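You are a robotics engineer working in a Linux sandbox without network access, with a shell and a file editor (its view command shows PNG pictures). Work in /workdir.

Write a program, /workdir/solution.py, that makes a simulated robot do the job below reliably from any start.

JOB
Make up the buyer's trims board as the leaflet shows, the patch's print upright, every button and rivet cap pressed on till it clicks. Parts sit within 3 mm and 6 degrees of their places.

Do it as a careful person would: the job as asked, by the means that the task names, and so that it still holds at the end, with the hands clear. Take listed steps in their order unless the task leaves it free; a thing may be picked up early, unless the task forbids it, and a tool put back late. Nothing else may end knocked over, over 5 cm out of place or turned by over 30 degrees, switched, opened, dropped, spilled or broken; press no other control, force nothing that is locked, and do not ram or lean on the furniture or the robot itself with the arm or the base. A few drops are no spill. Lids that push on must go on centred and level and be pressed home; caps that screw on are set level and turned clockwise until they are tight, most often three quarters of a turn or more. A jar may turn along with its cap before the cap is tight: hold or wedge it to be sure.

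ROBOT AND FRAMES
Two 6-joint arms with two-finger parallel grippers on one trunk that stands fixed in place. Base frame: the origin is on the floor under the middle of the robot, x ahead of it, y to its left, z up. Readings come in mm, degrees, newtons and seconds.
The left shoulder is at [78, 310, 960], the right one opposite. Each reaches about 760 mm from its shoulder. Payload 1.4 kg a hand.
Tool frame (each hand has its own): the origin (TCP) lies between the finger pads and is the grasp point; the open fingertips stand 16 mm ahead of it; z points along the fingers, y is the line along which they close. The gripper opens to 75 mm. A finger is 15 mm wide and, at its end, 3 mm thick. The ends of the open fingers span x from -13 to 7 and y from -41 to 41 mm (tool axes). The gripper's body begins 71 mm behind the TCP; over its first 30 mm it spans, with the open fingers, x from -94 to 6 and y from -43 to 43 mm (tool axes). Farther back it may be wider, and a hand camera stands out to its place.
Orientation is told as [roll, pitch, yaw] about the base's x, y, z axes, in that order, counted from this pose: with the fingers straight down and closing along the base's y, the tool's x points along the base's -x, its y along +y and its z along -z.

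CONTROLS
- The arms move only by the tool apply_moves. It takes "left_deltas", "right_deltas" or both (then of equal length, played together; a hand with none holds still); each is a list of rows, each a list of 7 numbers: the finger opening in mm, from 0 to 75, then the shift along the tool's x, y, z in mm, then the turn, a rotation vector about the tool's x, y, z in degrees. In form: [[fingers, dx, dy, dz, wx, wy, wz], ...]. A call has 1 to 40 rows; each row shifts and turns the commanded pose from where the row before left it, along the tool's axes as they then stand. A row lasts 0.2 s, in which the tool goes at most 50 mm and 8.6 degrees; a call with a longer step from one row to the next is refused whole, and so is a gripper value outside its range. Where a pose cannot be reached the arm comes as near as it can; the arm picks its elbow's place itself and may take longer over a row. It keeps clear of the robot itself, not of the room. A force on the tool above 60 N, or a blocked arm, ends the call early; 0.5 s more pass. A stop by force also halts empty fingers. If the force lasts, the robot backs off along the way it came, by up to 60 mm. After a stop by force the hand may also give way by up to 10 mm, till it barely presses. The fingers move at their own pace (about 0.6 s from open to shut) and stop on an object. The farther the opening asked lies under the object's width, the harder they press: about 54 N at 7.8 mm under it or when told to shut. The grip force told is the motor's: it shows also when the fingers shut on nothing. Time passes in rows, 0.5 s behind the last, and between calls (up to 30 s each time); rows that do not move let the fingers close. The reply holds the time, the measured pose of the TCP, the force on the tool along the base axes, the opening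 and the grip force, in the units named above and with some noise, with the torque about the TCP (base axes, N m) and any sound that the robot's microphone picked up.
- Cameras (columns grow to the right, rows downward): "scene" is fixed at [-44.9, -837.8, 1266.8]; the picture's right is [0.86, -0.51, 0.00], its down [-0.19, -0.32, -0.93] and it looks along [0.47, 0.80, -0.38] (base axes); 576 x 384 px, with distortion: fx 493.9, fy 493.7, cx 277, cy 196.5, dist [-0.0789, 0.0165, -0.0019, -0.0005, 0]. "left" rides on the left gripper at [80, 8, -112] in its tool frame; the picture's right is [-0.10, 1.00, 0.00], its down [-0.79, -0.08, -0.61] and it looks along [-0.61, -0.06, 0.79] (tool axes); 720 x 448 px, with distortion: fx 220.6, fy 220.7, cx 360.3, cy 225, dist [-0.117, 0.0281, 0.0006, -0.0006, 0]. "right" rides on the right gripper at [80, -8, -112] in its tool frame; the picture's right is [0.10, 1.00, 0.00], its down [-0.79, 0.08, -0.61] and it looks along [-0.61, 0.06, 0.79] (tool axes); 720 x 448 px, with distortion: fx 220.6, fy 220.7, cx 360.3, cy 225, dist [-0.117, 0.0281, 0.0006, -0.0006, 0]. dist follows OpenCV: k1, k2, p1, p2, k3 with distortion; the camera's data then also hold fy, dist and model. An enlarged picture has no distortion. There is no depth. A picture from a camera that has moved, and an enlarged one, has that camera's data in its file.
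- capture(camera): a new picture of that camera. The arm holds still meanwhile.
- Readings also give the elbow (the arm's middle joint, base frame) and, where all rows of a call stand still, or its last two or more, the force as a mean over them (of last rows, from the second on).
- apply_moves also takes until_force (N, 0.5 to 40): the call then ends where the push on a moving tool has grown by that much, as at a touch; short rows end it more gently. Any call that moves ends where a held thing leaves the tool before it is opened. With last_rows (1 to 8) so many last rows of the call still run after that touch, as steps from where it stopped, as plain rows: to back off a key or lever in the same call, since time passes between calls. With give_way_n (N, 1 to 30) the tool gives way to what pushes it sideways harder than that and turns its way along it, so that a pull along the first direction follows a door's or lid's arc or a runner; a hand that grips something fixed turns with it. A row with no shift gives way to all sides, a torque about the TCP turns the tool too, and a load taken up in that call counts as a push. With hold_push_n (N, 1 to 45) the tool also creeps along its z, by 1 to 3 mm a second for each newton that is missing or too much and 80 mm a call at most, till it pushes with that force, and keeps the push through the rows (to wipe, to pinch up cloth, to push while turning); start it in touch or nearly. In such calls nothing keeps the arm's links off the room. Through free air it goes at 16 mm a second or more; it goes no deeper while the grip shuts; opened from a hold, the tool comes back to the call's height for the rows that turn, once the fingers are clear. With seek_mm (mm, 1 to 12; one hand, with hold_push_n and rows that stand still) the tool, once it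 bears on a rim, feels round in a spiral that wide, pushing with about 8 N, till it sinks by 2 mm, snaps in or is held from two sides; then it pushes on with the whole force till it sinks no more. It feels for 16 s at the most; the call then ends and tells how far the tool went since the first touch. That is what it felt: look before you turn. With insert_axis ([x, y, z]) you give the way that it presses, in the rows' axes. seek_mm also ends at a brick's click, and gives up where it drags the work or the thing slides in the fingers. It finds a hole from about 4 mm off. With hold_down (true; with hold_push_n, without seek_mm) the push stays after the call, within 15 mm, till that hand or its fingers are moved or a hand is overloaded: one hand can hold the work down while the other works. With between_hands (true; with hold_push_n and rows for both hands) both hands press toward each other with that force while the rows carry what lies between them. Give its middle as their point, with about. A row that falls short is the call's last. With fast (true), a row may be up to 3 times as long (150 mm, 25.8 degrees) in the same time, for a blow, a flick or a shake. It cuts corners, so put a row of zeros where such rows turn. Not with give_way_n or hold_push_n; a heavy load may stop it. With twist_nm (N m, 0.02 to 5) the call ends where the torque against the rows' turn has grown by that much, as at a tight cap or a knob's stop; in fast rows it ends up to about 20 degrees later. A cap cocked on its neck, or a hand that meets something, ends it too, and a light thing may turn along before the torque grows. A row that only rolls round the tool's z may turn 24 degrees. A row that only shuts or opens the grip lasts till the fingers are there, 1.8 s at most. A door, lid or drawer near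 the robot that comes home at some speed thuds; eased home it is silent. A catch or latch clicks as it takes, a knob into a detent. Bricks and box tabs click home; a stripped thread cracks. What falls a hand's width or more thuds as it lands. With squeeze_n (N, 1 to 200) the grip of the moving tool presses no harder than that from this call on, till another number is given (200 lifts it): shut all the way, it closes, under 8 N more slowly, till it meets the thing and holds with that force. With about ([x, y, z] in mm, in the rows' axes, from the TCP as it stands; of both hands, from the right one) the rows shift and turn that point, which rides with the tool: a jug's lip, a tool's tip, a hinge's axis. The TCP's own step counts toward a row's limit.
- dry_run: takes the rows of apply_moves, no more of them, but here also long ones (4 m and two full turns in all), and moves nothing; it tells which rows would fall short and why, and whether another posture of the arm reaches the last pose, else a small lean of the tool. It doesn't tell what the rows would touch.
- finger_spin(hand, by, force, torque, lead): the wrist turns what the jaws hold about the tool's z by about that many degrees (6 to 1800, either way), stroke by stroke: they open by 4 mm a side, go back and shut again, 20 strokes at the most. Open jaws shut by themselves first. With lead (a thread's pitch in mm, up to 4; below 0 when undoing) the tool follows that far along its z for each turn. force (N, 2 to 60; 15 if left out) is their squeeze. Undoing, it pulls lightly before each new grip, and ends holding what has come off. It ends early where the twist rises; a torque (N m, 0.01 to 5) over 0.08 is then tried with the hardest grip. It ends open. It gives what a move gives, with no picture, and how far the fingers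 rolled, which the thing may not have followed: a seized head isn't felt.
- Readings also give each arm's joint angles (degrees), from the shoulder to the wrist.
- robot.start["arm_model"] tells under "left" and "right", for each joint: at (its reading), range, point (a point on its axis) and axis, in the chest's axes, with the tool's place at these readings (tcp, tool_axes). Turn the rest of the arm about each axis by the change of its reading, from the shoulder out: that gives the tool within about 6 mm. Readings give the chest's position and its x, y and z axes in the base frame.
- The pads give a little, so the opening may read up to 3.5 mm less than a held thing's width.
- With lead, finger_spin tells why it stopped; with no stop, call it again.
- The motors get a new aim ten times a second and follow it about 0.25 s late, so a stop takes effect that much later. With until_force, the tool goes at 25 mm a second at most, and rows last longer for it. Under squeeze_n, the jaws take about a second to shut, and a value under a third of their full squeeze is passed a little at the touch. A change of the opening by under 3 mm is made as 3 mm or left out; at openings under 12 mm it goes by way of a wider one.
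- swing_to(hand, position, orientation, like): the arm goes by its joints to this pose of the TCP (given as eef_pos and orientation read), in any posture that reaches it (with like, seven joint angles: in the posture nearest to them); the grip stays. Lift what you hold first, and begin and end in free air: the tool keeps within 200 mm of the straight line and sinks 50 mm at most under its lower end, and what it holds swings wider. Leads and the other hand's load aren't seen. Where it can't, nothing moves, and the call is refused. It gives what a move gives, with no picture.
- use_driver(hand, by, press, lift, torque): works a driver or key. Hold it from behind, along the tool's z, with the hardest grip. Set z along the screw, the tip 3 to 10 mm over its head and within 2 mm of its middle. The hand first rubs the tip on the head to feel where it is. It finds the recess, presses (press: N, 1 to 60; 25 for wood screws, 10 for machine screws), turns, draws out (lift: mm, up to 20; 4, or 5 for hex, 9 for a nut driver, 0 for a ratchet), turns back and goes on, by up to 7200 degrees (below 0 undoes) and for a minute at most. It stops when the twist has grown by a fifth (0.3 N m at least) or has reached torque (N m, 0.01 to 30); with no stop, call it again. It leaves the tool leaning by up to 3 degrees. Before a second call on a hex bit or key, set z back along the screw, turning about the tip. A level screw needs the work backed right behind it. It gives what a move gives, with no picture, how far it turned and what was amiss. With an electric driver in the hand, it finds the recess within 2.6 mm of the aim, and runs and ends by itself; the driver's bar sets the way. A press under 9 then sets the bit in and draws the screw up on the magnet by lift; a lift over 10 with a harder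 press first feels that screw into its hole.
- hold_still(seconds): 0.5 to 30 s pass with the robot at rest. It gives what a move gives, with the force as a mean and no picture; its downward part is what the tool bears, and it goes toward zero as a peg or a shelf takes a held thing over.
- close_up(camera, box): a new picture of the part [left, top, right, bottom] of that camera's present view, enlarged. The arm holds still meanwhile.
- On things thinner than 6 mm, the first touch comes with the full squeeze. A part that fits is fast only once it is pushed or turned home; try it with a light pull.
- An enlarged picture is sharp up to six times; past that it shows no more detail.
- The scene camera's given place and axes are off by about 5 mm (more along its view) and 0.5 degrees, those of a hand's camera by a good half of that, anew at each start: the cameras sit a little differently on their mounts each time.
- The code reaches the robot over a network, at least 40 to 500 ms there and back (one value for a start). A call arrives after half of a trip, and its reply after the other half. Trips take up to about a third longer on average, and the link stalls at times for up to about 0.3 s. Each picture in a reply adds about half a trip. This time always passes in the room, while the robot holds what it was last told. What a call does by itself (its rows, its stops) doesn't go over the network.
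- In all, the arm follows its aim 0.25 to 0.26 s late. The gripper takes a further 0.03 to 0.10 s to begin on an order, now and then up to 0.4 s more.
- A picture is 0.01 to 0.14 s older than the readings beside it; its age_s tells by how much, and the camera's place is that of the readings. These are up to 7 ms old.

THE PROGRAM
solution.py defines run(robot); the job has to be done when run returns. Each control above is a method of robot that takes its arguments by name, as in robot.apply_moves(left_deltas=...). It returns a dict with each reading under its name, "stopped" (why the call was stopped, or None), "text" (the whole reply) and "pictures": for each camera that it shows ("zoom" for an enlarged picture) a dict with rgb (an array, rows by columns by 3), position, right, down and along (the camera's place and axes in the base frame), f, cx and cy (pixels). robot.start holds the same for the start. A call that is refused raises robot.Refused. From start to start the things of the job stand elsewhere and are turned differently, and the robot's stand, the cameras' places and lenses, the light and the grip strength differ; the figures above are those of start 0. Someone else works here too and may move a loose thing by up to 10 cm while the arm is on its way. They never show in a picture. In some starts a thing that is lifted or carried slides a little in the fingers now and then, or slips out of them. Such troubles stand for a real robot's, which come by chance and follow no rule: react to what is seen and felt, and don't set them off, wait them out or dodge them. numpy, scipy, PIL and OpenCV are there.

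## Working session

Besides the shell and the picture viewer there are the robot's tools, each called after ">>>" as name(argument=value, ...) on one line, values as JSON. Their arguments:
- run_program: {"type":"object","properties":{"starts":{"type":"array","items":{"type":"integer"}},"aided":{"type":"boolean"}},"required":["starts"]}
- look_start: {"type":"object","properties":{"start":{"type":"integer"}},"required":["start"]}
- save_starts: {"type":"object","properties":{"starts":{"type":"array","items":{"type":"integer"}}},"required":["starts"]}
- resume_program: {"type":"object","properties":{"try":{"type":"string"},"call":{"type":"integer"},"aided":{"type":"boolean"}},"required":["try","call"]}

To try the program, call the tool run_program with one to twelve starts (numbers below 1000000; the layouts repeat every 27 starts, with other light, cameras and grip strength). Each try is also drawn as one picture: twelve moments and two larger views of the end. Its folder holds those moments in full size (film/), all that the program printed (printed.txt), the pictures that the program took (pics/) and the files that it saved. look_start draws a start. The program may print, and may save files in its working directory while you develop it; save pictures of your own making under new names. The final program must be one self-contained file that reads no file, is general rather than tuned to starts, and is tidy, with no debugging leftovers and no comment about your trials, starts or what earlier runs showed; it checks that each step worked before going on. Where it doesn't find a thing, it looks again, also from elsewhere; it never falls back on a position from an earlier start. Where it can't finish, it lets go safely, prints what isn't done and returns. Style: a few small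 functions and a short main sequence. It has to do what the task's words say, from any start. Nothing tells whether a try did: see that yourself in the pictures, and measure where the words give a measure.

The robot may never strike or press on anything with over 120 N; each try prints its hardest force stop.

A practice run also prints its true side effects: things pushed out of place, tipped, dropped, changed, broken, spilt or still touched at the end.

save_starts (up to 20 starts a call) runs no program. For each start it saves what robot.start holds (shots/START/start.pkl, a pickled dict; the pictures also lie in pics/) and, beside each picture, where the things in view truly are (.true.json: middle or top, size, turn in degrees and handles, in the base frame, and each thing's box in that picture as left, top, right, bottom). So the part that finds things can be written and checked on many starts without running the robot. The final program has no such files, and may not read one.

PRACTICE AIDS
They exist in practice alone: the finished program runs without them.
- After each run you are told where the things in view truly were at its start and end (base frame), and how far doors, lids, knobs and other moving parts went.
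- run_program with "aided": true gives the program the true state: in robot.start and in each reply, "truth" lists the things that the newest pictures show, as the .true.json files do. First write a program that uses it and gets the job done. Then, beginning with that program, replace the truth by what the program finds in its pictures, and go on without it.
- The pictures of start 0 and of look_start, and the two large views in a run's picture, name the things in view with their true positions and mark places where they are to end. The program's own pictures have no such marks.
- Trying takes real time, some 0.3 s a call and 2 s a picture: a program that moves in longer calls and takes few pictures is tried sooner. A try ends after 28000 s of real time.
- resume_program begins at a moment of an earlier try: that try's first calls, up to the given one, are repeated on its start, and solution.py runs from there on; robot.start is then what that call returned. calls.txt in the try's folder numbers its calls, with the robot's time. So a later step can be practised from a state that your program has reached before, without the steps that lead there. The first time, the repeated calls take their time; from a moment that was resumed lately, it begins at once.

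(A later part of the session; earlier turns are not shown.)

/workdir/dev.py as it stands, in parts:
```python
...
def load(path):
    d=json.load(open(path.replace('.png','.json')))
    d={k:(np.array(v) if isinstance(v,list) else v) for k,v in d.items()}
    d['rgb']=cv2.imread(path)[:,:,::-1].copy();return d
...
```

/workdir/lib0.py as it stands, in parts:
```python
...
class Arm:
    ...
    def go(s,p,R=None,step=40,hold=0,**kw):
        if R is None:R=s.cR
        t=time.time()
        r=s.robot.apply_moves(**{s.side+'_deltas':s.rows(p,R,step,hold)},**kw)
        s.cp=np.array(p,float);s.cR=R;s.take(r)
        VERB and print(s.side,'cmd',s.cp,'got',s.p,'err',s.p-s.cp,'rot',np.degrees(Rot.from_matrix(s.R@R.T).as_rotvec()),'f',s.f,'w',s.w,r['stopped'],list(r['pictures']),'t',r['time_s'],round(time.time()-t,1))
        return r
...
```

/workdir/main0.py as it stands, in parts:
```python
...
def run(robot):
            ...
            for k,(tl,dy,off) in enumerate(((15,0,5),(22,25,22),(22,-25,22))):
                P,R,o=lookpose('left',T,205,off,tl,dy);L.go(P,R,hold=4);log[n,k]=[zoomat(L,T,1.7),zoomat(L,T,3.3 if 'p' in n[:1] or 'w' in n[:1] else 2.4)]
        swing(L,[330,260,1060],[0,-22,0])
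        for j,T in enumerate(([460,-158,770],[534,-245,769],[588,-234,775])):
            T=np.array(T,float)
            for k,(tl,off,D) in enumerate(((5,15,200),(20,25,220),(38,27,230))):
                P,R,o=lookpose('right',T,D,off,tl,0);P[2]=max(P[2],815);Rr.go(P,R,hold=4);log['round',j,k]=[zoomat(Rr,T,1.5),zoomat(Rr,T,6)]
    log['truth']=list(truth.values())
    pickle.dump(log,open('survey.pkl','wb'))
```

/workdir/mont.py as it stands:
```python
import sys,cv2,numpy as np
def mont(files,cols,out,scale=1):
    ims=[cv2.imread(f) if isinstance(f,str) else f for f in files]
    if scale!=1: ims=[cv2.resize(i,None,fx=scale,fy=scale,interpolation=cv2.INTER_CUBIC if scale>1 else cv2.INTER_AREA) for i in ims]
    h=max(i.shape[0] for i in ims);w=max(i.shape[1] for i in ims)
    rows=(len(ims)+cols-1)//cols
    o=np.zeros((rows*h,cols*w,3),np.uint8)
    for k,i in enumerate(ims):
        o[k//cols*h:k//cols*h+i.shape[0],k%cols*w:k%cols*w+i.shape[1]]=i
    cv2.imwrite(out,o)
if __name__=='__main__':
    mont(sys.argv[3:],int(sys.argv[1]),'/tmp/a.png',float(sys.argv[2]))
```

```bash
cd /workdir && sed -i "s|    pickle.dump(log,open('survey.pkl','wb'))|    pickle.dump({k:v for k,v in log.items() if isinstance(k,str)},open('survey.pkl','wb'));pickle.dump({k:v for k,v in log.items() if len(k)==2},open('samples.pkl','wb'));pickle.dump({k:v for k,v in log.items() if len(k)==3},open('round.pkl','wb'))|" main0.py && cat lib0.py main0.py > solution.py && mkdir -p src && cat > src/a_geom.py <<'E'
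"""Makes up the trims board: samples over the pins, then buttons, spools and rivet caps.

The arms read their poses only roughly, so every fine move is measured in the hand's own
camera: outlines of known shape are fitted to the picture, both of what the hand holds and
of where it is to go. Poses are 4 x 4 matrices; lengths are in mm and angles in degrees.
"""
import cv2
import numpy as np
from scipy.spatial.transform import Rotation

UP = np.array([0.0, 0.0, 1.0])


class Trouble(Exception):
    """A step did not work."""


# ---------------------------------------------------------------- geometry

def turn(vector):
    return Rotation.from_rotvec(np.radians(vector)).as_matrix()


def turn_of(matrix):
    return np.degrees(Rotation.from_matrix(matrix[:3, :3]).as_rotvec())


def pose(place=(0, 0, 0), yaw=0.0, axes=None):
    result = np.eye(4)
    result[:3, :3] = turn(UP * yaw) if axes is None else axes
    result[:3, 3] = place
    return result


def inverse(frame):
    return np.linalg.inv(frame)


def carry(frame, points):
    return np.asarray(points, float) @ frame[:3, :3].T + frame[:3, 3]


def shifted(frame, by):
    return pose(by) @ frame


def yaw_of(frame):
    return np.degrees(np.arctan2(-frame[0, 1], frame[1, 1]))


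def slope_of(frame):
    return np.degrees(np.arccos(np.clip(frame[2, 2], -1, 1)))


def levelled(frame):
    return pose(frame[:3, 3], yaw_of(frame))


def length(vector):
    return np.linalg.norm(vector, axis=-1)


def unit(vector):
    return vector / np.maximum(length(vector), 1e-9)[..., None]


def rectangle(width, height, x=0.0, y=0.0):
    return np.array([(-1, -1), (1, -1), (1, 1), (-1, 1)]) * (width / 2, height / 2) + (x, y)


def circle(radius, count, x=0.0, y=0.0):
    angles = np.linspace(0, 2 * np.pi, count, endpoint=False)
    return np.c_[np.cos(angles), np.sin(angles)] * radius + (x, y)


def at_height(points, z):
    points = np.asarray(points, float)
    return np.concatenate([points, np.full(points.shape[:-1] + (1,), float(z))], -1)


E
cat > src/b_shapes.py <<'E'
# ---------------------------------------------------------------- what the things look like

def tone(rgb):
    """Brightness and two hue coordinates, which shade and shadow change little."""
    rgb = np.asarray(rgb, np.float32) + 10
    total = rgb.sum(-1)
    red, green, blue = np.moveaxis(rgb, -1, 0)
    return np.stack([np.log(total), (red - green) / total, (green - blue) / total], -1)


class Shape:
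    """An outline of one main colour; the origin lies in its bottom face."""

    def __init__(self, name, outline, height, colour, spread):
        self.name, self.outline, self.height = name, np.asarray(outline, float), height
        self.tone, self.spread = tone(colour), np.array(spread, np.float32)
        self.radius = length(self.outline).max()
        self.width = np.ptp(self.outline, axis=0).min()

    def likeness(self, rgb):
        return 1 / (1 + (((tone(rgb) - self.tone) / self.spread) ** 2).sum(-1) ** 2)


class Slab(Shape):
    """A flat thing. Insets are outlines of other colours on its top; marks tell its ends apart."""
    round = False

    def __init__(self, name, outline, height, colour, spread, insets=(), marks=()):
        super().__init__(name, outline, height, colour, spread)
        self.marks = np.array(marks, float)
        edges = []
        for polygon in [self.outline] + [inset[::-1] for inset in insets]:
            outer = polygon is self.outline
            for a, b in zip(polygon, np.roll(polygon, -1, 0)):
                count = max(1, int(length(b - a) / (2.5 if outer else 1.5)))
                edges += [(*(a + (b - a) * k / (count + 1)), *unit(b - a), outer) for k in range(1, count + 1)]
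        edges = np.array(edges)
        self.points = at_height(edges[:, :2], height)
        self.tangents = at_height(edges[:, 2:4], 0)
        self.outer = edges[:, 4] > 0

    def contour(self, eye):
        """Points and tangents of the edges seen from eye, with the colour on their left."""
        side_seen = ((eye - self.points) * np.cross(self.tangents, UP)).sum(1) > 0
        return self.points - np.outer(side_seen & self.outer, UP * self.height), self.tangents


class Turned(Shape):
    """A round thing, given by (radius, height) pairs of its profile."""
    round = True

    def __init__(self, name, profile, colour, spread):
        radius, height = np.max(profile, axis=0)
        super().__init__(name, circle(radius, 24), height, colour, spread)
        self.cloud = np.vstack([at_height(circle(r, 90), z) for r, z in profile])

    def contour(self, eye):
        middle = self.cloud.mean(0)
        sight = unit(eye - middle)
        across = unit(np.cross(sight, [0.01, 0.02, 1]))
        outward = circle(1, 72) @ np.array([across, np.cross(sight, across)])
        rays = self.cloud - eye
        flat = eye + rays * ((middle - eye) @ sight / (rays @ sight))[:, None] - middle
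        hull = cv2.convexHull(np.float32(flat @ outward[[0, 18]].T), returnPoints=False).ravel()
        corners = self.cloud[np.r_[hull, hull[0]]]
        way = np.r_[0, np.cumsum(length(np.diff(flat[np.r_[hull, hull[0]]], axis=0)))]
        stops = np.linspace(0, way[-1], 72, endpoint=False)
        points = np.stack([np.interp(stops, way, column) for column in corners.T], 1)
        return points, unit(np.roll(points, -1, 0) - np.roll(points, 1, 0))


def eyelets(holes):
    return [circle(4.0, 12, x, y) for x, y in holes]


SWATCHES = [(-64.63, 60.5), (-64.63, 24.21), (-64.63, -12.09), (-64.63, -48.39), (70.49, -6.03), (70.49, -54.43)]
BOARD = Slab("trims board", rectangle(244.1, 177.3), 0, (205, 203, 175), (0.55, 0.04, 0.06),
             [rectangle(11.33, 17.38, x, y) for x, y in SWATCHES], SWATCHES)
REST = Slab("sample rest", rectangle(225, 190), 9, (165, 140, 95), (1.1, 0.05, 0.08))
TRAY = Slab("rivet board", rectangle(200, 180), 9, (165, 140, 95), (1.1, 0.05, 0.08))
FLY_HOLES = [(0, 60), (0, 24), (0, -12), (0, -48)]
FLY = Slab("fly", rectangle(40, 150), 4, (65, 95, 135), (0.9, 0.07, 0.09), [], FLY_HOLES)
ZIP = Slab("zip", rectangle(28, 150), 4, (22, 27, 45), (0.7, 0.07, 0.11), [], [(x, y) for x in (-4, 4) for y in (46, 50, 54)])
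PATCH = Slab("patch", rectangle(75, 50), 4, (180, 115, 65), (0.9, 0.075, 0.08), [], [(x, y) for x in (-18, -16, -14, -12, 12, 14, 16, 18) for y in (3, 4, 5, 6)])
POCKET = Slab("pocket", [(0, -34.5), (28, -17), (28, 34.5), (-28, 34.5), (-28, -17)], 4, (105, 140, 185), (0.8, 0.06, 0.08))
BUTTON_PROFILE = [(9.5, 6), (9.5, 9.8), (8.7, 10.6)]
GOLD = Turned("gold button", BUTTON_PROFILE, (170, 140, 35), (0.9, 0.08, 0.12))
SILVER = Turned("silver button", BUTTON_PROFILE, (155, 160, 160), (0.9, 0.04, 0.05))
BLACK = Turned("black button", BUTTON_PROFILE, (45, 47, 50), (0.9, 0.05, 0.06))
RED = Turned("red button", BUTTON_PROFILE, (165, 45, 40), (0.9, 0.2, 0.08))
CAP = Turned("rivet cap", [(6, 0), (6, 5), (5.3, 6.2), (4, 7), (2.3, 8)], (165, 90, 45), (1.1, 0.12, 0.08))
SPOOL = Turned("spool", [(13.5, 33.5), (13.5, 36)], (215, 220, 215), (0.6, 0.035, 0.04))
E
cat > src/c_vision.py <<'E'


# ---------------------------------------------------------------- seeing

class View:
    """An enlarged picture and the pose of the camera that took it."""

    def __init__(self, picture, camera, gain=1.0):
        self.rgb = cv2.GaussianBlur(np.float32(picture["rgb"] * gain), (0, 0), 0.7)
        self.focal, self.middle = picture["f"], np.array([picture["cx"], picture["cy"]])
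        self.camera = camera
        self.free = np.ones(self.rgb.shape[:2], np.float32)

    def project(self, points):
        local = carry(inverse(self.camera), points)
        return self.focal * local[..., :2] / np.maximum(local[..., 2:], 1) + self.middle

    def colours(self, pixels):
        return cv2.remap(self.rgb, np.float32(pixels), None, cv2.INTER_LINEAR, borderMode=cv2.BORDER_REPLICATE)

    def shows(self, pixels):
        return cv2.remap(self.free, np.float32(pixels), None, cv2.INTER_NEAREST) > 0

    def hide(self, points):
        """Leaves out what lies behind the hull of these points."""
        cv2.fillConvexPoly(self.free, cv2.convexHull(np.int32(self.project(points).clip(-9000, 9000))), 0)


def search(view, shape, guess, reach, twist, count=1):
    """Level poses near the guess where a patch of the shape's colour has the shape's outline."""
    cell = np.clip(shape.width / 14, 1, 4)
    band = min(shape.width / 4, 14) / cell
    half = int(shape.radius / cell + band + 2)
    steps = np.arange(-int(reach / cell) - half, int(reach / cell) + half + 1) * cell
    grid = np.stack(np.meshgrid(steps, steps), -1)
    level = shape.cloud[:, 2].mean() if shape.round else shape.height
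    pixels = view.project(at_height(grid, level) + guess[:3, 3])
    like = np.float32((shape.likeness(view.colours(pixels)) - 0.4) * view.shows(pixels))
    stride = np.degrees(band * cell / shape.radius) * 0.7
    yaws = yaw_of(guess) + ([0] if shape.round else np.arange(-int(twist / stride), int(twist / stride) + 1) * stride)
    best, best_yaw = np.full(like.shape, -1.0), np.zeros(like.shape)
    for yaw in yaws:
        inside = np.zeros((2 * half + 1,) * 2, np.uint8)
        corners = shape.outline @ turn(UP * yaw)[:2, :2].T / cell + half
        cv2.fillConvexPoly(inside, np.int32(corners * 16), 1, shift=4)
        inner, outer = ((side > 0) & (cv2.distanceTransform(side, cv2.DIST_L2, 3) <= band)
                        for side in (inside, 1 - inside))
        score = cv2.filter2D(like, -1, np.float32(inner / inner.sum() - outer / outer.sum()))
        best_yaw[score > best] = yaw
        best = np.maximum(best, score)
    best[length(grid) > reach] = -1
    found = []
    while len(found) < count and best.max() > 0.12:
        peak = np.unravel_index(best.argmax(), best.shape)
        found.append(pose(guess[:3, 3] + at_height(grid[peak], 0), best_yaw[peak]))
        search.score = best.max()
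        best[length(grid - grid[peak]) < shape.width * 0.8] = -1
    return found


def find_edges(view, shape, frame, reach):
    """For each contour point in sight: the point, the edge nearest to it, its normal, and if one is there."""
    points, tangents = shape.contour(carry(inverse(frame), view.camera[:3, 3]))
    pixels = view.project(carry(frame, points))
    along = unit(view.project(carry(frame, points + 0.1 * tangents)) - pixels)
    normals = np.c_[-along[:, 1], along[:, 0]]
    scale = view.focal / length(frame[:3, 3] - view.camera[:3, 3])
    span = max(reach * scale, 2.0)
    step = max(0.5, span / 16)
    band = int(max(0.6 * span, 1.1 * scale, 2.0) / step)
    half = int(span / step) + band
    offsets = np.arange(-half, half + 1) * step
    line = pixels[:, None] + offsets[:, None] * normals[:, None]
    colours, shown = view.colours(line), view.shows(line)
    fall = cv2.filter2D(shape.likeness(colours), -1, np.float32([[1] * band + [0] + [-1] * band]) / band)
    rows = np.arange(len(points))
    rough = (fall * np.exp(-0.5 * (offsets / span) ** 2) * (abs(offsets) <= span)).argmax(1)
    contrast = length(np.gradient(colours, axis=1))
    close = abs(offsets - offsets[rough, None]) <= 1.5
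    peak = (contrast * close).argmax(1).clip(2, len(offsets) - 3)
    around = peak[:, None] + np.arange(-2, 3)
    weights = contrast[rows[:, None], around]
    weights = weights - 0.9 * weights.min(1, keepdims=True) + 1e-6
    offset = (offsets[around] * weights).sum(1) / weights.sum(1)
    seen = shown[:, abs(offsets) <= max(2.0, step)].all(1)
    there = (fall[rows, rough] > 0.15) & shown[rows, peak]
    return points[seen], (pixels + offset[:, None] * normals)[seen], normals[seen], there[seen]


def fit(views, shape, frame, reach, slack=(30, 30, 30, 5, 5, 20)):
    """Fits the contour to the views. Slack tells how far, in mm and degrees, the pose may be off.

    Returns the pose and the share of the contour in sight that lies on an edge.
    """
    first, firmness = frame, 1 / np.r_[slack[:3], np.radians(slack[3:])] ** 2
    for span in np.geomspace(max(reach, 1.0), 0.7, 3 + int(2 * np.log2(max(reach, 1.0)))):
        edges = [find_edges(view, shape, frame, span) for view in views]
        for tolerance in span * np.array([1, 0.6, 0.35, 0.25]):
            slopes, misses, weights = [], [], []
            for view, (points, pixels, normals, there) in zip(views, edges):
                points = carry(frame, points)
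                expected = view.project(points)
                slope = np.stack([((view.project(points + 0.01 * axis) - expected) * normals).sum(1) * 100
                                  for axis in np.eye(3)], 1)
                miss = ((pixels - expected) * normals).sum(1)
                slopes.append(np.c_[slope, np.cross(points - frame[:3, 3], slope)])
                misses.append(miss)
                weights.append(there / (1 + (miss / np.maximum(tolerance * length(slope), 0.7)) ** 2) ** 2)
            slope, miss, weight = np.vstack(slopes), np.concatenate(misses), np.concatenate(weights)
            moved = np.r_[frame[:3, 3] - first[:3, 3], np.radians(turn_of(frame @ inverse(first)))]
            change = np.linalg.solve(slope.T @ (slope * weight[:, None]) + np.diag(firmness),
                                     slope.T @ (weight * miss) - firmness * moved)
            frame = pose(frame[:3, 3] + change[:3], axes=turn(np.degrees(change[3:])) @ frame[:3, :3])
    return frame, (weight > 0.15).sum() / max(len(weight), 30)


def right_way_round(view, shape, frame):
    """The pose, or the pose turned by half, whichever puts the shape's marks on other colours."""
    if shape.round or not len(shape.marks):
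        return frame
    plain = np.median(view.colours(view.project(carry(frame, shape.points * (0.8, 0.8, 1)))[None]), axis=1)
    pixels = view.project(carry(frame, at_height([shape.marks, -shape.marks], shape.height)))
    shown = view.shows(pixels)
    unlike = (length(view.colours(pixels) - plain) * shown).sum(1) / np.maximum(shown.sum(1), 1)
    right_way_round.d = unlike
    return frame if unlike[0] >= unlike[1] else frame @ pose(yaw=180)


E
cat > v.py <<'E'
import pickle,glob,time
exec(''.join(open(f).read() for f in sorted(glob.glob('/workdir/src/[a-c]_*.py'))))
from mont import mont
np.set_printoptions(precision=2,suppress=True,linewidth=200)
def cam(p):
    U,_,V=np.linalg.svd(np.array([p['right'],p['down'],p['along']]).T);return pose(p['position'],axes=U@V)
def mk(p,gain=1.): v=View(p,cam(p),gain);v.im=p['rgb'].copy();return v
def draw(v,shape,T,col=(255,0,255)):
    P,_=shape.contour(carry(inverse(T),v.camera[:3,3]))
    for u in v.project(carry(T,P)):
        if abs(u).max()<3000: cv2.circle(v.im,(int(u[0]*16),int(u[1]*16)),8,col,-1,cv2.LINE_AA,4)
def show(vs,cols=3,s=.85): mont([v.im[::-1,::-1,::-1] for v in vs],cols,'/tmp/a.png',s)
E
cat > t1.py <<'E'
from v import *
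N={'trims board':(BOARD,11),'button fly sample':(FLY,0),'zip sample':(ZIP,0),'waistband patch':(PATCH,0),'pocket sample':(POCKET,0),'sample rest':(REST,0),'rivet board':(TRAY,0)}
vs=[]
for f in sorted(glob.glob('runs/01[35]*/survey.pkl')):
    L=pickle.load(open(f,'rb'));tr={t['name']:t for t in L['truth']};print(f)
    V={k:mk(L[k][0]) for k in('trims board','zip sample','rivet cap')};vs+=[V['zip sample']]
    for n,(s,dz) in N.items():
        if n not in tr: continue
        v=V['trims board' if s is BOARD else 'rivet cap' if s is TRAY else 'zip sample']
        T0=pose([*tr[n]['centre'][:2],tr[n]['foot_top_z'][0]+dz],tr[n]['yaw'])
        c=search(v,s,T0,50,20)
        if not c: print(n,'none');continue
        T,q=fit([v],s,c[0],min(12,s.width/5));draw(v,s,T)
        T2=right_way_round(v,s,T)
        col=np.median(v.colours(v.project(carry(T,s.points*(.8,.8,1)))[None]),axis=1)[0]
        print(f'  {s.name[:6]:6s} {search.score:.2f} q{q:.2f}',(T[:3,3]-T0[:3,3]).round(1),turn_of(T@inverse(T0)).round(1),col.round(),right_way_round.d.round() if len(s.marks) else '')
show(vs)
E
python3 t1.py
```

```text
runs/013_start27/survey.pkl
  trims  0.30 q0.94 [-4.7  0.5 -2. ] [-0.   1.2  0.9] [141. 133. 125.] [100.  22.]
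  fly    0.36 q0.82 [ 12.    5.8 -34.1] [-1.   2.6  0.7] [57. 69. 96.] [11. 23.]
  zip    0.50 q0.98 [-4.3 -4.5 -1.2] [-0.8  1.1  0.6] [29. 31. 44.] [126.   7.]
  patch  0.38 q0.92 [  4.2  -9.1 -10.7] [-4.3  3.1 -0.7] [120.  84.  59.] [20.  6.]
  pocket 0.63 q0.83 [-7.2 -7.4 -0.5] [2.4 0.  1.3] [ 87. 106. 145.] 
  sample 0.49 q0.91 [-3.5 -4.2 -2.3] [-0.5  1.6  0.6] [83. 72. 61.] 
  rivet  0.49 q0.95 [ 4.2  1.9 -2.9] [-0.5 -1.   0.1] [103.  86.  72.] 
runs/013_start28/survey.pkl
  trims  0.56 q0.94 [ 5.6 -3.2 -4.2] [-0.9 -0.3  0.6] [201. 204. 171.] [142.  30.]
  fly    0.37 q0.83 [ 10.8   7.  -15.2] [-10.9  -6.6  -2.2] [59. 75. 96.] [21. 14.]
  zip    0.38 q0.98 [ 5.5  4.6 -2. ] [ 0.1 -0.1  0.2] [33. 36. 45.] [84.  6.]
  patch  0.44 q0.96 [10.4  3.8 -5.9] [-1.1  2.2 -0.6] [134.  98.  63.] [29.  4.]
  pocket 0.57 q0.84 [ 6.1  3.6 -5.6] [ 1.8 -2.4  0.6] [ 98. 127. 151.] 
  sample 0.55 q0.82 [ 7.5  5.6 -4.1] [0.2 0.2 0.1] [97. 93. 76.] 
  rivet  0.58 q0.88 [ 6.  -0.5 -2. ] [-1.4 -0.8  2.7] [131. 117.  90.] 
runs/015_start30/survey.pkl
  trims  0.29 q0.92 [ 0.5 -5.7 -5.7] [-0.3  0.6 -0.4] [190. 177. 136.] [124.  27.]
  fly    0.23 q0.71 [ 14.    5.6 -44.9] [ -9.1 -11.9  -2.9] [57. 69. 82.] [34.  5.]
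  zip    0.22 q0.92 [-2.1 -1.8 -7.2] [-0.3  1.1 -1.1] [31. 33. 38.] [96.  6.]
  patch  0.43 q0.91 [-2.  -5.  -6.7] [-4.3  6.1 -3.3] [126.  88.  39.] [23.  3.]
  pocket 0.33 q0.82 [ -4.3  -6.1 -14.7] [-3.4  4.8 -2.9] [ 89. 110. 124.] 
runs/015_start33/survey.pkl
  trims  0.45 q0.95 [ 11.  -21.1   8.5] [-3.2 -3.3  2.6] [160. 150. 132.] [108.  23.]
  fly    0.21 q0.87 [ 27.7   6.3 -12.2] [-19.1  -0.9  -0.5] [62. 69. 88.] [51. 13.]
  zip    0.26 q0.97 [17.8 -0.8  6.4] [-1.1 -4.2  2.6] [33. 32. 38.] [146.   4.]
  patch  0.39 q0.86 [22.9  0.  13.1] [  0.  -16.5   4.9] [143.  96.  70.] [5. 6.]
  pocket 0.34 q0.64 [20.2 -3.3 -9.3] [10.3 -8.1  2.8] [ 92. 102. 126.] 
  rivet  0.43 q0.93 [-3.9 -0.5 -5.7] [-0.6  1.9 -0.4] [113.  99.  80.] 
runs/015_start34/survey.pkl
  trims  0.26 q0.93 [-8.2  1.4 -8.8] [-0.9  3.8 -0.8] [200. 188. 156.] [135.  28.]
  fly    0.23 q0.85 [ 42.2  12.8 -76.8] [-4.6  2.  -0.8] [ 71.  86. 104.] [ 7. 31.]
  zip    0.24 q0.87 [ -4.   -8.9 -10.2] [-1.8  1.6 -0.6] [41. 45. 52.] [77.  6.]
  patch  0.53 q0.89 [ -2.5 -10.9 -10.4] [-4.5  5.9 -1.9] [166. 118.  72.] [31.  4.]
  pocket 0.44 q0.76 [ -7.8 -10.2  -5.3] [-5.6  7.4 -2.6] [116. 142. 163.] 
runs/015_start36/survey.pkl
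  trims  0.17 q0.94 [ 0.7 19.4 -0.3] [ 1.6  1.9 -0.1] [164. 148. 135.] [108.  19.]
  fly    0.17 q0.67 [  7.8  12.6 -38.8] [ 0.5  2.4 -0.2] [ 70.  73. 100.] [15. 35.]
  zip    0.27 q0.98 [-11.5   6.6  -4. ] [0.2 3.3 0. ] [37. 35. 47.] [80.  7.]
  patch  0.38 q0.84 [ -6.8   4.5 -12.5] [-1.9  5.9 -0.9] [143.  89.  67.] [29.  4.]
  pocket 0.28 q0.61 [-13.8   6.   -8.2] [11.4  3.9 -1.2] [110. 120. 159.] 
  sample 0.24 q0.99 [-10.3   6.5  -6.9] [0.2 3.1 0.1] [107.  85.  78.] 
  rivet  0.43 q0.95 [-5.4  3.3 -6.2] [-0.3  2.  -3.8] [101.  84.  66.] 
runs/015_start41/survey.pkl
  trims  0.38 q0.93 [ 1.8 -3.3 -5.1] [ 0.  1. -2.] [236. 224. 195.] [161.  30.]
  fly    0.28 q0.73 [ 19.6  -2.8 -24.4] [-4.4 -0.6 -3.6] [ 72.  82. 102.] [10. 42.]
  zip    0.29 q0.95 [ 3.2 -3.1 -7.1] [ 0.3  0.9 -2.1] [37. 40. 50.] [83. 10.]
  patch  0.68 q0.95 [ 2.1 -5.2 -5.7] [-0.3  0.  -2. ] [184. 126.  71.] [14.  6.]
  pocket 0.53 q0.84 [ 0.  -1.6 -4.9] [-0.3  1.  -2.2] [109. 132. 160.] 
runs/015_start45/survey.pkl
  trims  0.44 q0.94 [ 7.4 -0.3 -0.7] [ 0.2 -1.1 -2.5] [130. 129. 111.] [93. 20.]
  fly    0.35 q0.87 [ 7.7 10.4 -2.1] [-19.3   4.3  -3. ] [49. 60. 80.] [10.  7.]
  zip    0.45 q0.99 [2.9 7.1 1.3] [ 0.4 -0.1 -1.9] [26. 28. 36.] [69.  3.]
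  patch  0.18 q0.44 [ 0.2  5.3 -4. ] [ 2.4 10.1 -3.4] [117.  91.  51.] [33.  2.]
  pocket 0.54 q0.80 [-1.5 10.6 -1. ] [ 1.5 -2.7 -1.9] [ 78.  97. 123.] 
  sample 0.51 q0.79 [ 3.4  7.6 -0.5] [ 1.7 -0.4 -2. ] [84. 81. 65.] 
  rivet  0.51 q0.95 [ 2.  -0.8 -4.1] [-0.6 -0.3  2.3] [94. 82. 61.] 
runs/015_start50/survey.pkl
  trims  0.15 q0.34 [  2.5 -34.1   3.8] [-1.5  0.4  2.4] [155. 140. 109.] [ 9. 18.]
  fly    0.24 q0.93 [ 12.5  10.8 -21.6] [-21.4  -5.3  -0.5] [61. 70. 93.] [31. 19.]
  zip    0.27 q0.91 [ 5.4  2.6 -1.8] [ 0.5 -1.3  2.5] [32. 32. 40.] [89.  8.]
  patch  0.46 q0.86 [14.6  2.5 -6.2] [-4.4  1.6  0. ] [112.  79.  42.] [28.  5.]
  pocket 0.39 q0.60 [ 8.5  0.3 -9.3] [12.4 -0.1  2.2] [ 94. 109. 136.] 
  sample 0.48 q0.83 [ 8.2  2.5 -3.6] [-0.  -1.5  2.5] [100.  78.  66.] 
  rivet  0.54 q0.88 [ 3.8  4.4 -1.4] [-0.3  0.5 -0.4] [108.  85.  54.] 
```

>>> run_program(starts=[28], aided=true)

```text
start 28: the program ran to its end; ended at 75 s after 86 calls; force stops 0; side effects: none; picture: runs/016_start28/film.png
truly, at the start (base frame, mm): trims board middle [448.0, 88.0, 767.0], turned 161.0 degrees; button fly sample middle [538.0, 478.0, 767.0], turned -84.0 degrees; zip sample middle [545.0, 413.0, 769.0], turned -84.0 degrees; waistband patch middle [605.0, 335.0, 767.0], turned -84.0 degrees; pocket sample middle [511.0, 325.0, 767.0], turned -84.0 degrees; sample spool middle [558.0, -87.0, 775.0], turned -79.0 degrees; sample spool middle [588.0, -234.0, 775.0], turned -79.0 degrees; fly button middle [470.0, -207.0, 770.0], turned -79.0 degrees; fly button middle [450.0, -109.0, 770.0], turned -79.0 degrees; fly button middle [480.0, -256.0, 770.0], turned -79.0 degrees; fly button middle [460.0, -158.0, 770.0], turned -79.0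 degrees; sample rest middle [547.0, 393.0, 756.0], turned -84.0 degrees
truly, at the end (base frame, mm): trims board middle [448.0, 88.0, 767.0], turned 161.0 degrees; button fly sample middle [538.0, 478.0, 767.0], turned -84.0 degrees; zip sample middle [545.0, 413.0, 769.0], turned -84.0 degrees; waistband patch middle [605.0, 335.0, 767.0], turned -84.0 degrees; pocket sample middle [511.0, 325.0, 767.0], turned -84.0 degrees; sample spool middle [558.0, -87.0, 775.0], turned -79.0 degrees; sample spool middle [588.0, -234.0, 775.0], turned -79.0 degrees; fly button middle [470.0, -207.0, 770.0], turned -79.0 degrees; fly button middle [450.0, -109.0, 770.0], turned -79.0 degrees; fly button middle [480.0, -256.0, 770.0], turned -79.0 degrees; fly button middle [460.0, -158.0, 770.0], turned -79.0 degrees; rivet cap middle [504.0, -98.0, 769.0], turned -79.0 degrees; rivet cap middle [514.0, -147.0, 769.0], turned -79.0 degrees; rivet cap middle [524.0, -196.0, 769.0], turned -79.0 degrees; rivet cap middle [534.0, -245.0, 769.0], turned -79.0 degrees; rivet cap middle [568.0, -136.0, 769.0], turned -79.0 degrees
```

```bash
cd /workdir && cat > t2.py <<'E'
from v import *
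L=pickle.load(open('runs/016_start28/samples.pkl','rb'));S=pickle.load(open('runs/016_start28/survey.pkl','rb'))
tr={t['name']:t for t in S['truth']}
T0=pose([547,393,748],-84)
def ortho(v,T,xr,yr,s,z):
    g=np.stack(np.meshgrid(np.arange(xr[0],xr[1]+1e-6,1/s),np.arange(yr[1],yr[0]-1e-6,-1/s)),-1)
    im=cv2.remap(v.im,np.float32(v.project(carry(T,at_height(g,z)))),None,cv2.INTER_CUBIC)
    for x in range(int(np.ceil(xr[0]/10))*10,xr[1]+1,10):
        u=int((x-xr[0])*s);im[::3,u]=255;cv2.putText(im,str(x),(u+2,12),0,.4,(255,255,0))
    for y in range(int(np.ceil(yr[0]/10))*10,yr[1]+1,10):
        u=int((yr[1]-y)*s);im[u,::3]=255;cv2.putText(im,str(y),(2,u-2),0,.4,(255,255,0))
    return im
if __name__=='__main__':
  ims=[]
  for key,xr in ((('button fly sample',0),(-115,-55)),(('zip sample',0),(-45,5)),(('pocket sample',0),(15,110))):
    vs=[mk(p) for p in L[key]];vs[1].camera=vs[0].camera
    c=search(vs[0],REST,T0,40,10);T,q=fit(vs,REST,c[0],10);print(q,T[:3,3],turn_of(T))
    ims.append(ortho(vs[0],T,xr,(-97,97),6,21))
  cv2.imwrite('/tmp/a.png',np.hstack(ims)[:,:,::-1])
E
python3 t2.py
```

```text
0.9862637362637363 [554.85 401.17 744.62] [ -1.08  -0.35 -84.99]
0.7955555555555556 [554.79 397.54 743.62] [ -1.02   0.08 -84.72]
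0.6674364896073903 [558.37 392.76 738.11] [  2.32  -1.3  -83.36]
```

View /tmp/a.png

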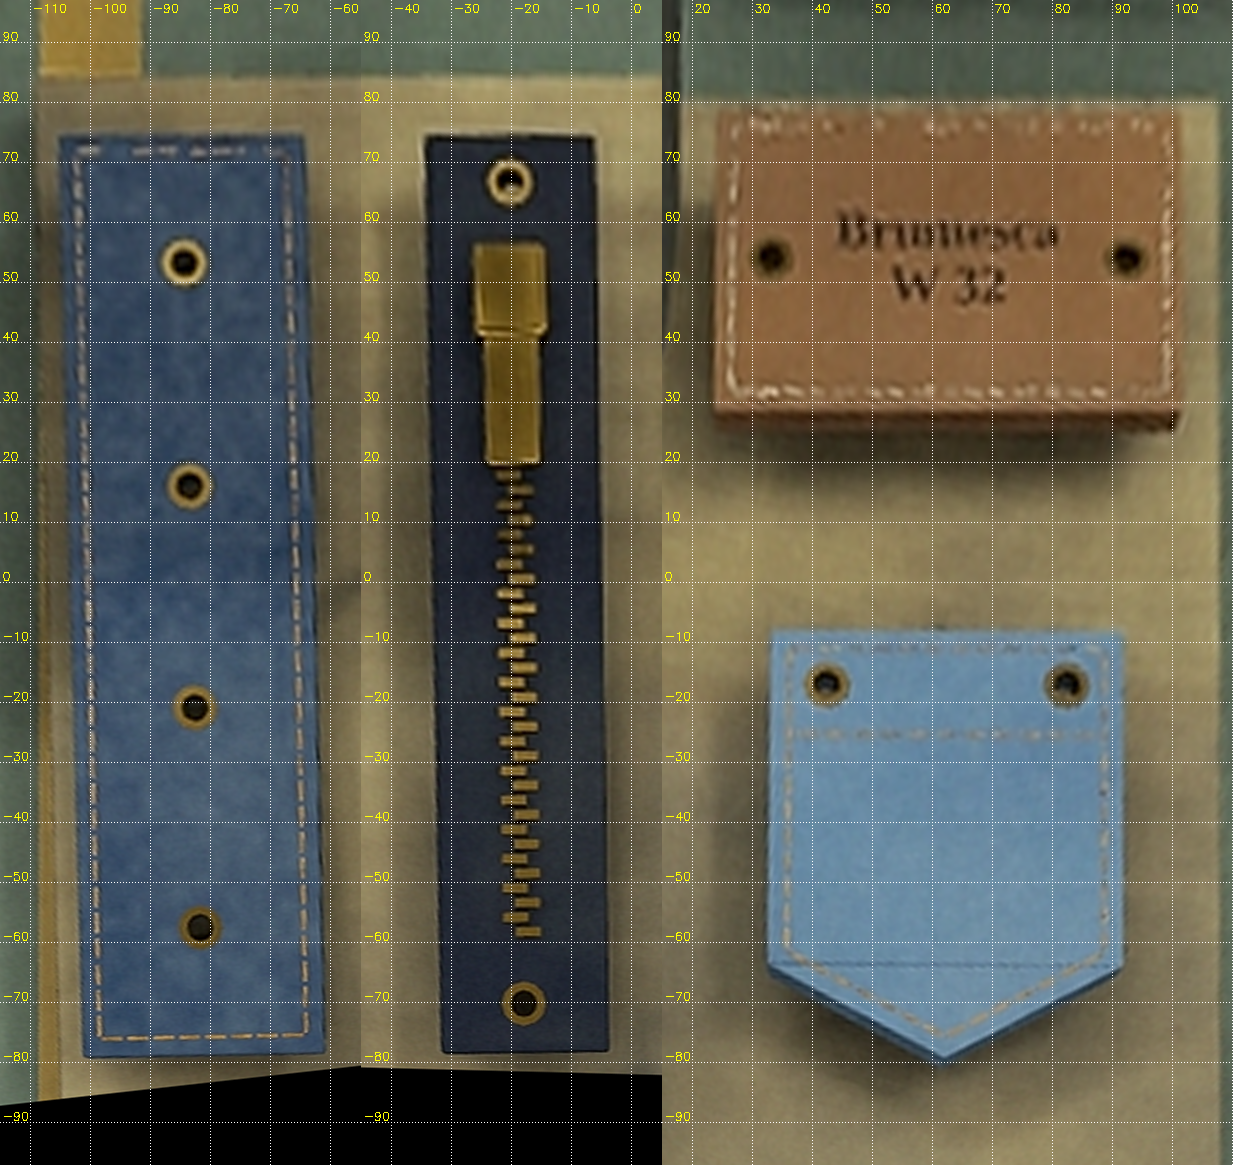

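```bash
cd /workdir
python3 - <<'E'
import re
s=open('/workdir/src/b_shapes.py').read()
i=s.index('def eyelets')
s=s[:i]+'''def sample(name, outline, colour, spread, holes, marks=()):
    return Slab(name, outline, 4, colour, spread, [circle(3.8, 12, x, y) for x, y in holes], marks)


SWATCHES = [(-64, 60), (-64, 24), (-64, -12), (-64, -48), (70, -6), (70, -54)]
BOARD = Slab("trims board", rectangle(242, 176), 0, (205, 203, 175), (0.55, 0.04, 0.06),
             [rectangle(11.23, 17.23, x, y) for x, y in SWATCHES], SWATCHES)
REST = Slab("sample rest", rectangle(225, 190), 9, (165, 140, 95), (1.1, 0.05, 0.08))
TRAY = Slab("rivet board", rectangle(200, 180), 9, (165, 140, 95), (1.1, 0.05, 0.08))
FLY = sample("fly", rectangle(40, 150), (65, 95, 135), (0.9, 0.07, 0.09), [(0, 54), (0, 18), (0, -18), (0, -54)])
ZIP = sample("zip", rectangle(28, 150), (22, 27, 45), (0.7, 0.07, 0.11), [(0, 67), (0, -67)],
             [(x, y) for x in (-4.5, 4.5) for y in (46, 50, 54)])
PATCH = sample("patch", rectangle(75, 50), (180, 115, 65), (0.9, 0.075, 0.08), [(-28.5, 0), (28.5, 0)],
               [(side * x, y) for side in (-1, 1) for x in range(11, 18) for y in (2.5, 3.5, 4.5)])
POCKET = sample("pocket", [(0, -42), (28, -27), (28, 27), (-28, 27), (-28, -27)], (105, 140, 185),
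                (0.8, 0.06, 0.08), [(-19, 18), (19, 18)])
'''+s[s.index('BUTTON_PROFILE ='):]
open('/workdir/src/b_shapes.py','w').write(s)
E
cat > t1.py <<'E'
from v import *
N={'trims board':(BOARD,11),'button fly sample':(FLY,0),'zip sample':(ZIP,0),'waistband patch':(PATCH,0),'pocket sample':(POCKET,0),'rivet board':(TRAY,0)}
C={}
for f in sorted(glob.glob('runs/01[35]*/survey.pkl')):
    L=pickle.load(open(f,'rb'));tr={t['name']:t for t in L['truth']}
    V={k:mk(L[k][0]) for k in('trims board','zip sample','rivet cap','wideleft','wideright')}
    tb={k:np.median(v.rgb[:110,150:570].reshape(-1,3),axis=0) for k,v in V.items() if 'wide' in k}
    print(f[5:17],[x.round() for x in tb.values()],np.median(L['wideleft'][1]['rgb'][:220].reshape(-1,3),axis=0))
    if 'rivet board' not in tr:
        b=np.mean([t['centre'] for t in L['truth'] if t['name']=='fly button'],0);y=tr['fly button']['yaw'];c=b+turn(UP*y)@[0,55,0]
        tr['rivet board']=dict(centre=c,yaw=y,foot_top_z=tr['trims board']['foot_top_z'])
    for n,(s,dz) in N.items():
        v=V['trims board' if s is BOARD else 'rivet cap' if s is TRAY else 'zip sample']
        g=np.array([110,130,115])/tb['wideright' if s is TRAY else 'wideleft']
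        v=mk(L['trims board' if s is BOARD else 'rivet cap' if s is TRAY else 'zip sample'][0],g)
        T0=pose([*tr[n]['centre'][:2],tr[n]['foot_top_z'][0]+dz],tr[n]['yaw'])
        c=search(v,s,T0,50,20)
        T,q=fit([v],s,c[0],min(12,s.width/5))
        C.setdefault(s.name,[]).append(np.median(v.colours(v.project(carry(T,s.points*(.75,.75,1)))[None]),axis=1)[0])
        if s is TRAY:
            for nm,p,r in (('silver',(-75,-55,27),7),('red',(-25,-55,27),7),('gold',(25,-55,27),7),('black',(75,-55,27),7),('cap',(25,0,21),4),('capr',(25,0,21),5.3),('spool',(75,55,45),9)):
                C.setdefault(nm,[]).append(np.median(v.colours(v.project(carry(T,at_height(circle(r,20),0)+p))[None]),axis=1)[0])
for k,c in C.items():
    t=tone(c);print(k,np.median(c,0).round(),'min',(t.min(0)*100).round(),'max',(t.max(0)*100).round())
E
python3 t1.py
```

```text
013_start27/ [array([105., 114., 114.], dtype=float32), array([ 98., 107., 106.], dtype=float32)] [91. 99. 98.]
013_start28/ [array([112., 127., 108.], dtype=float32), array([103., 117., 100.], dtype=float32)] [118. 134. 114.]
015_start30/ [array([114., 124.,  97.], dtype=float32), array([124., 140., 117.], dtype=float32)] [ 98. 107.  83.]
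015_start33/ [array([135., 143., 124.], dtype=float32), array([109., 116., 101.], dtype=float32)] [128. 137. 117.]
015_start34/ [array([122., 135., 117.], dtype=float32), array([135., 146., 125.], dtype=float32)] [104. 116. 100.]
015_start36/ [array([127., 130., 113.], dtype=float32), array([116., 113., 100.], dtype=float32)] [104. 106.  93.]Traceback (most recent call last):
  File "/workdir/t1.py", line 18, in <module>
    T,q=fit([v],s,c[0],min(12,s.width/5))
                  ~^^^
IndexError: list index out of range
```

```bash
cd /workdir && cat > t3.py <<'E'
from v import *
vs=[]
for s in (30,33,36,45,50):
    L=pickle.load(open(f'runs/015_start{s}/survey.pkl','rb'))
    vs+=[mk(L[k][j]) for k,j in(('wideleft',0),('wideleft',1),('tipsleft',0),('zip sample',0),('rivet cap',0))]
show(vs,5,.5)
E
python3 t3.py
```

```text
(no output)
```

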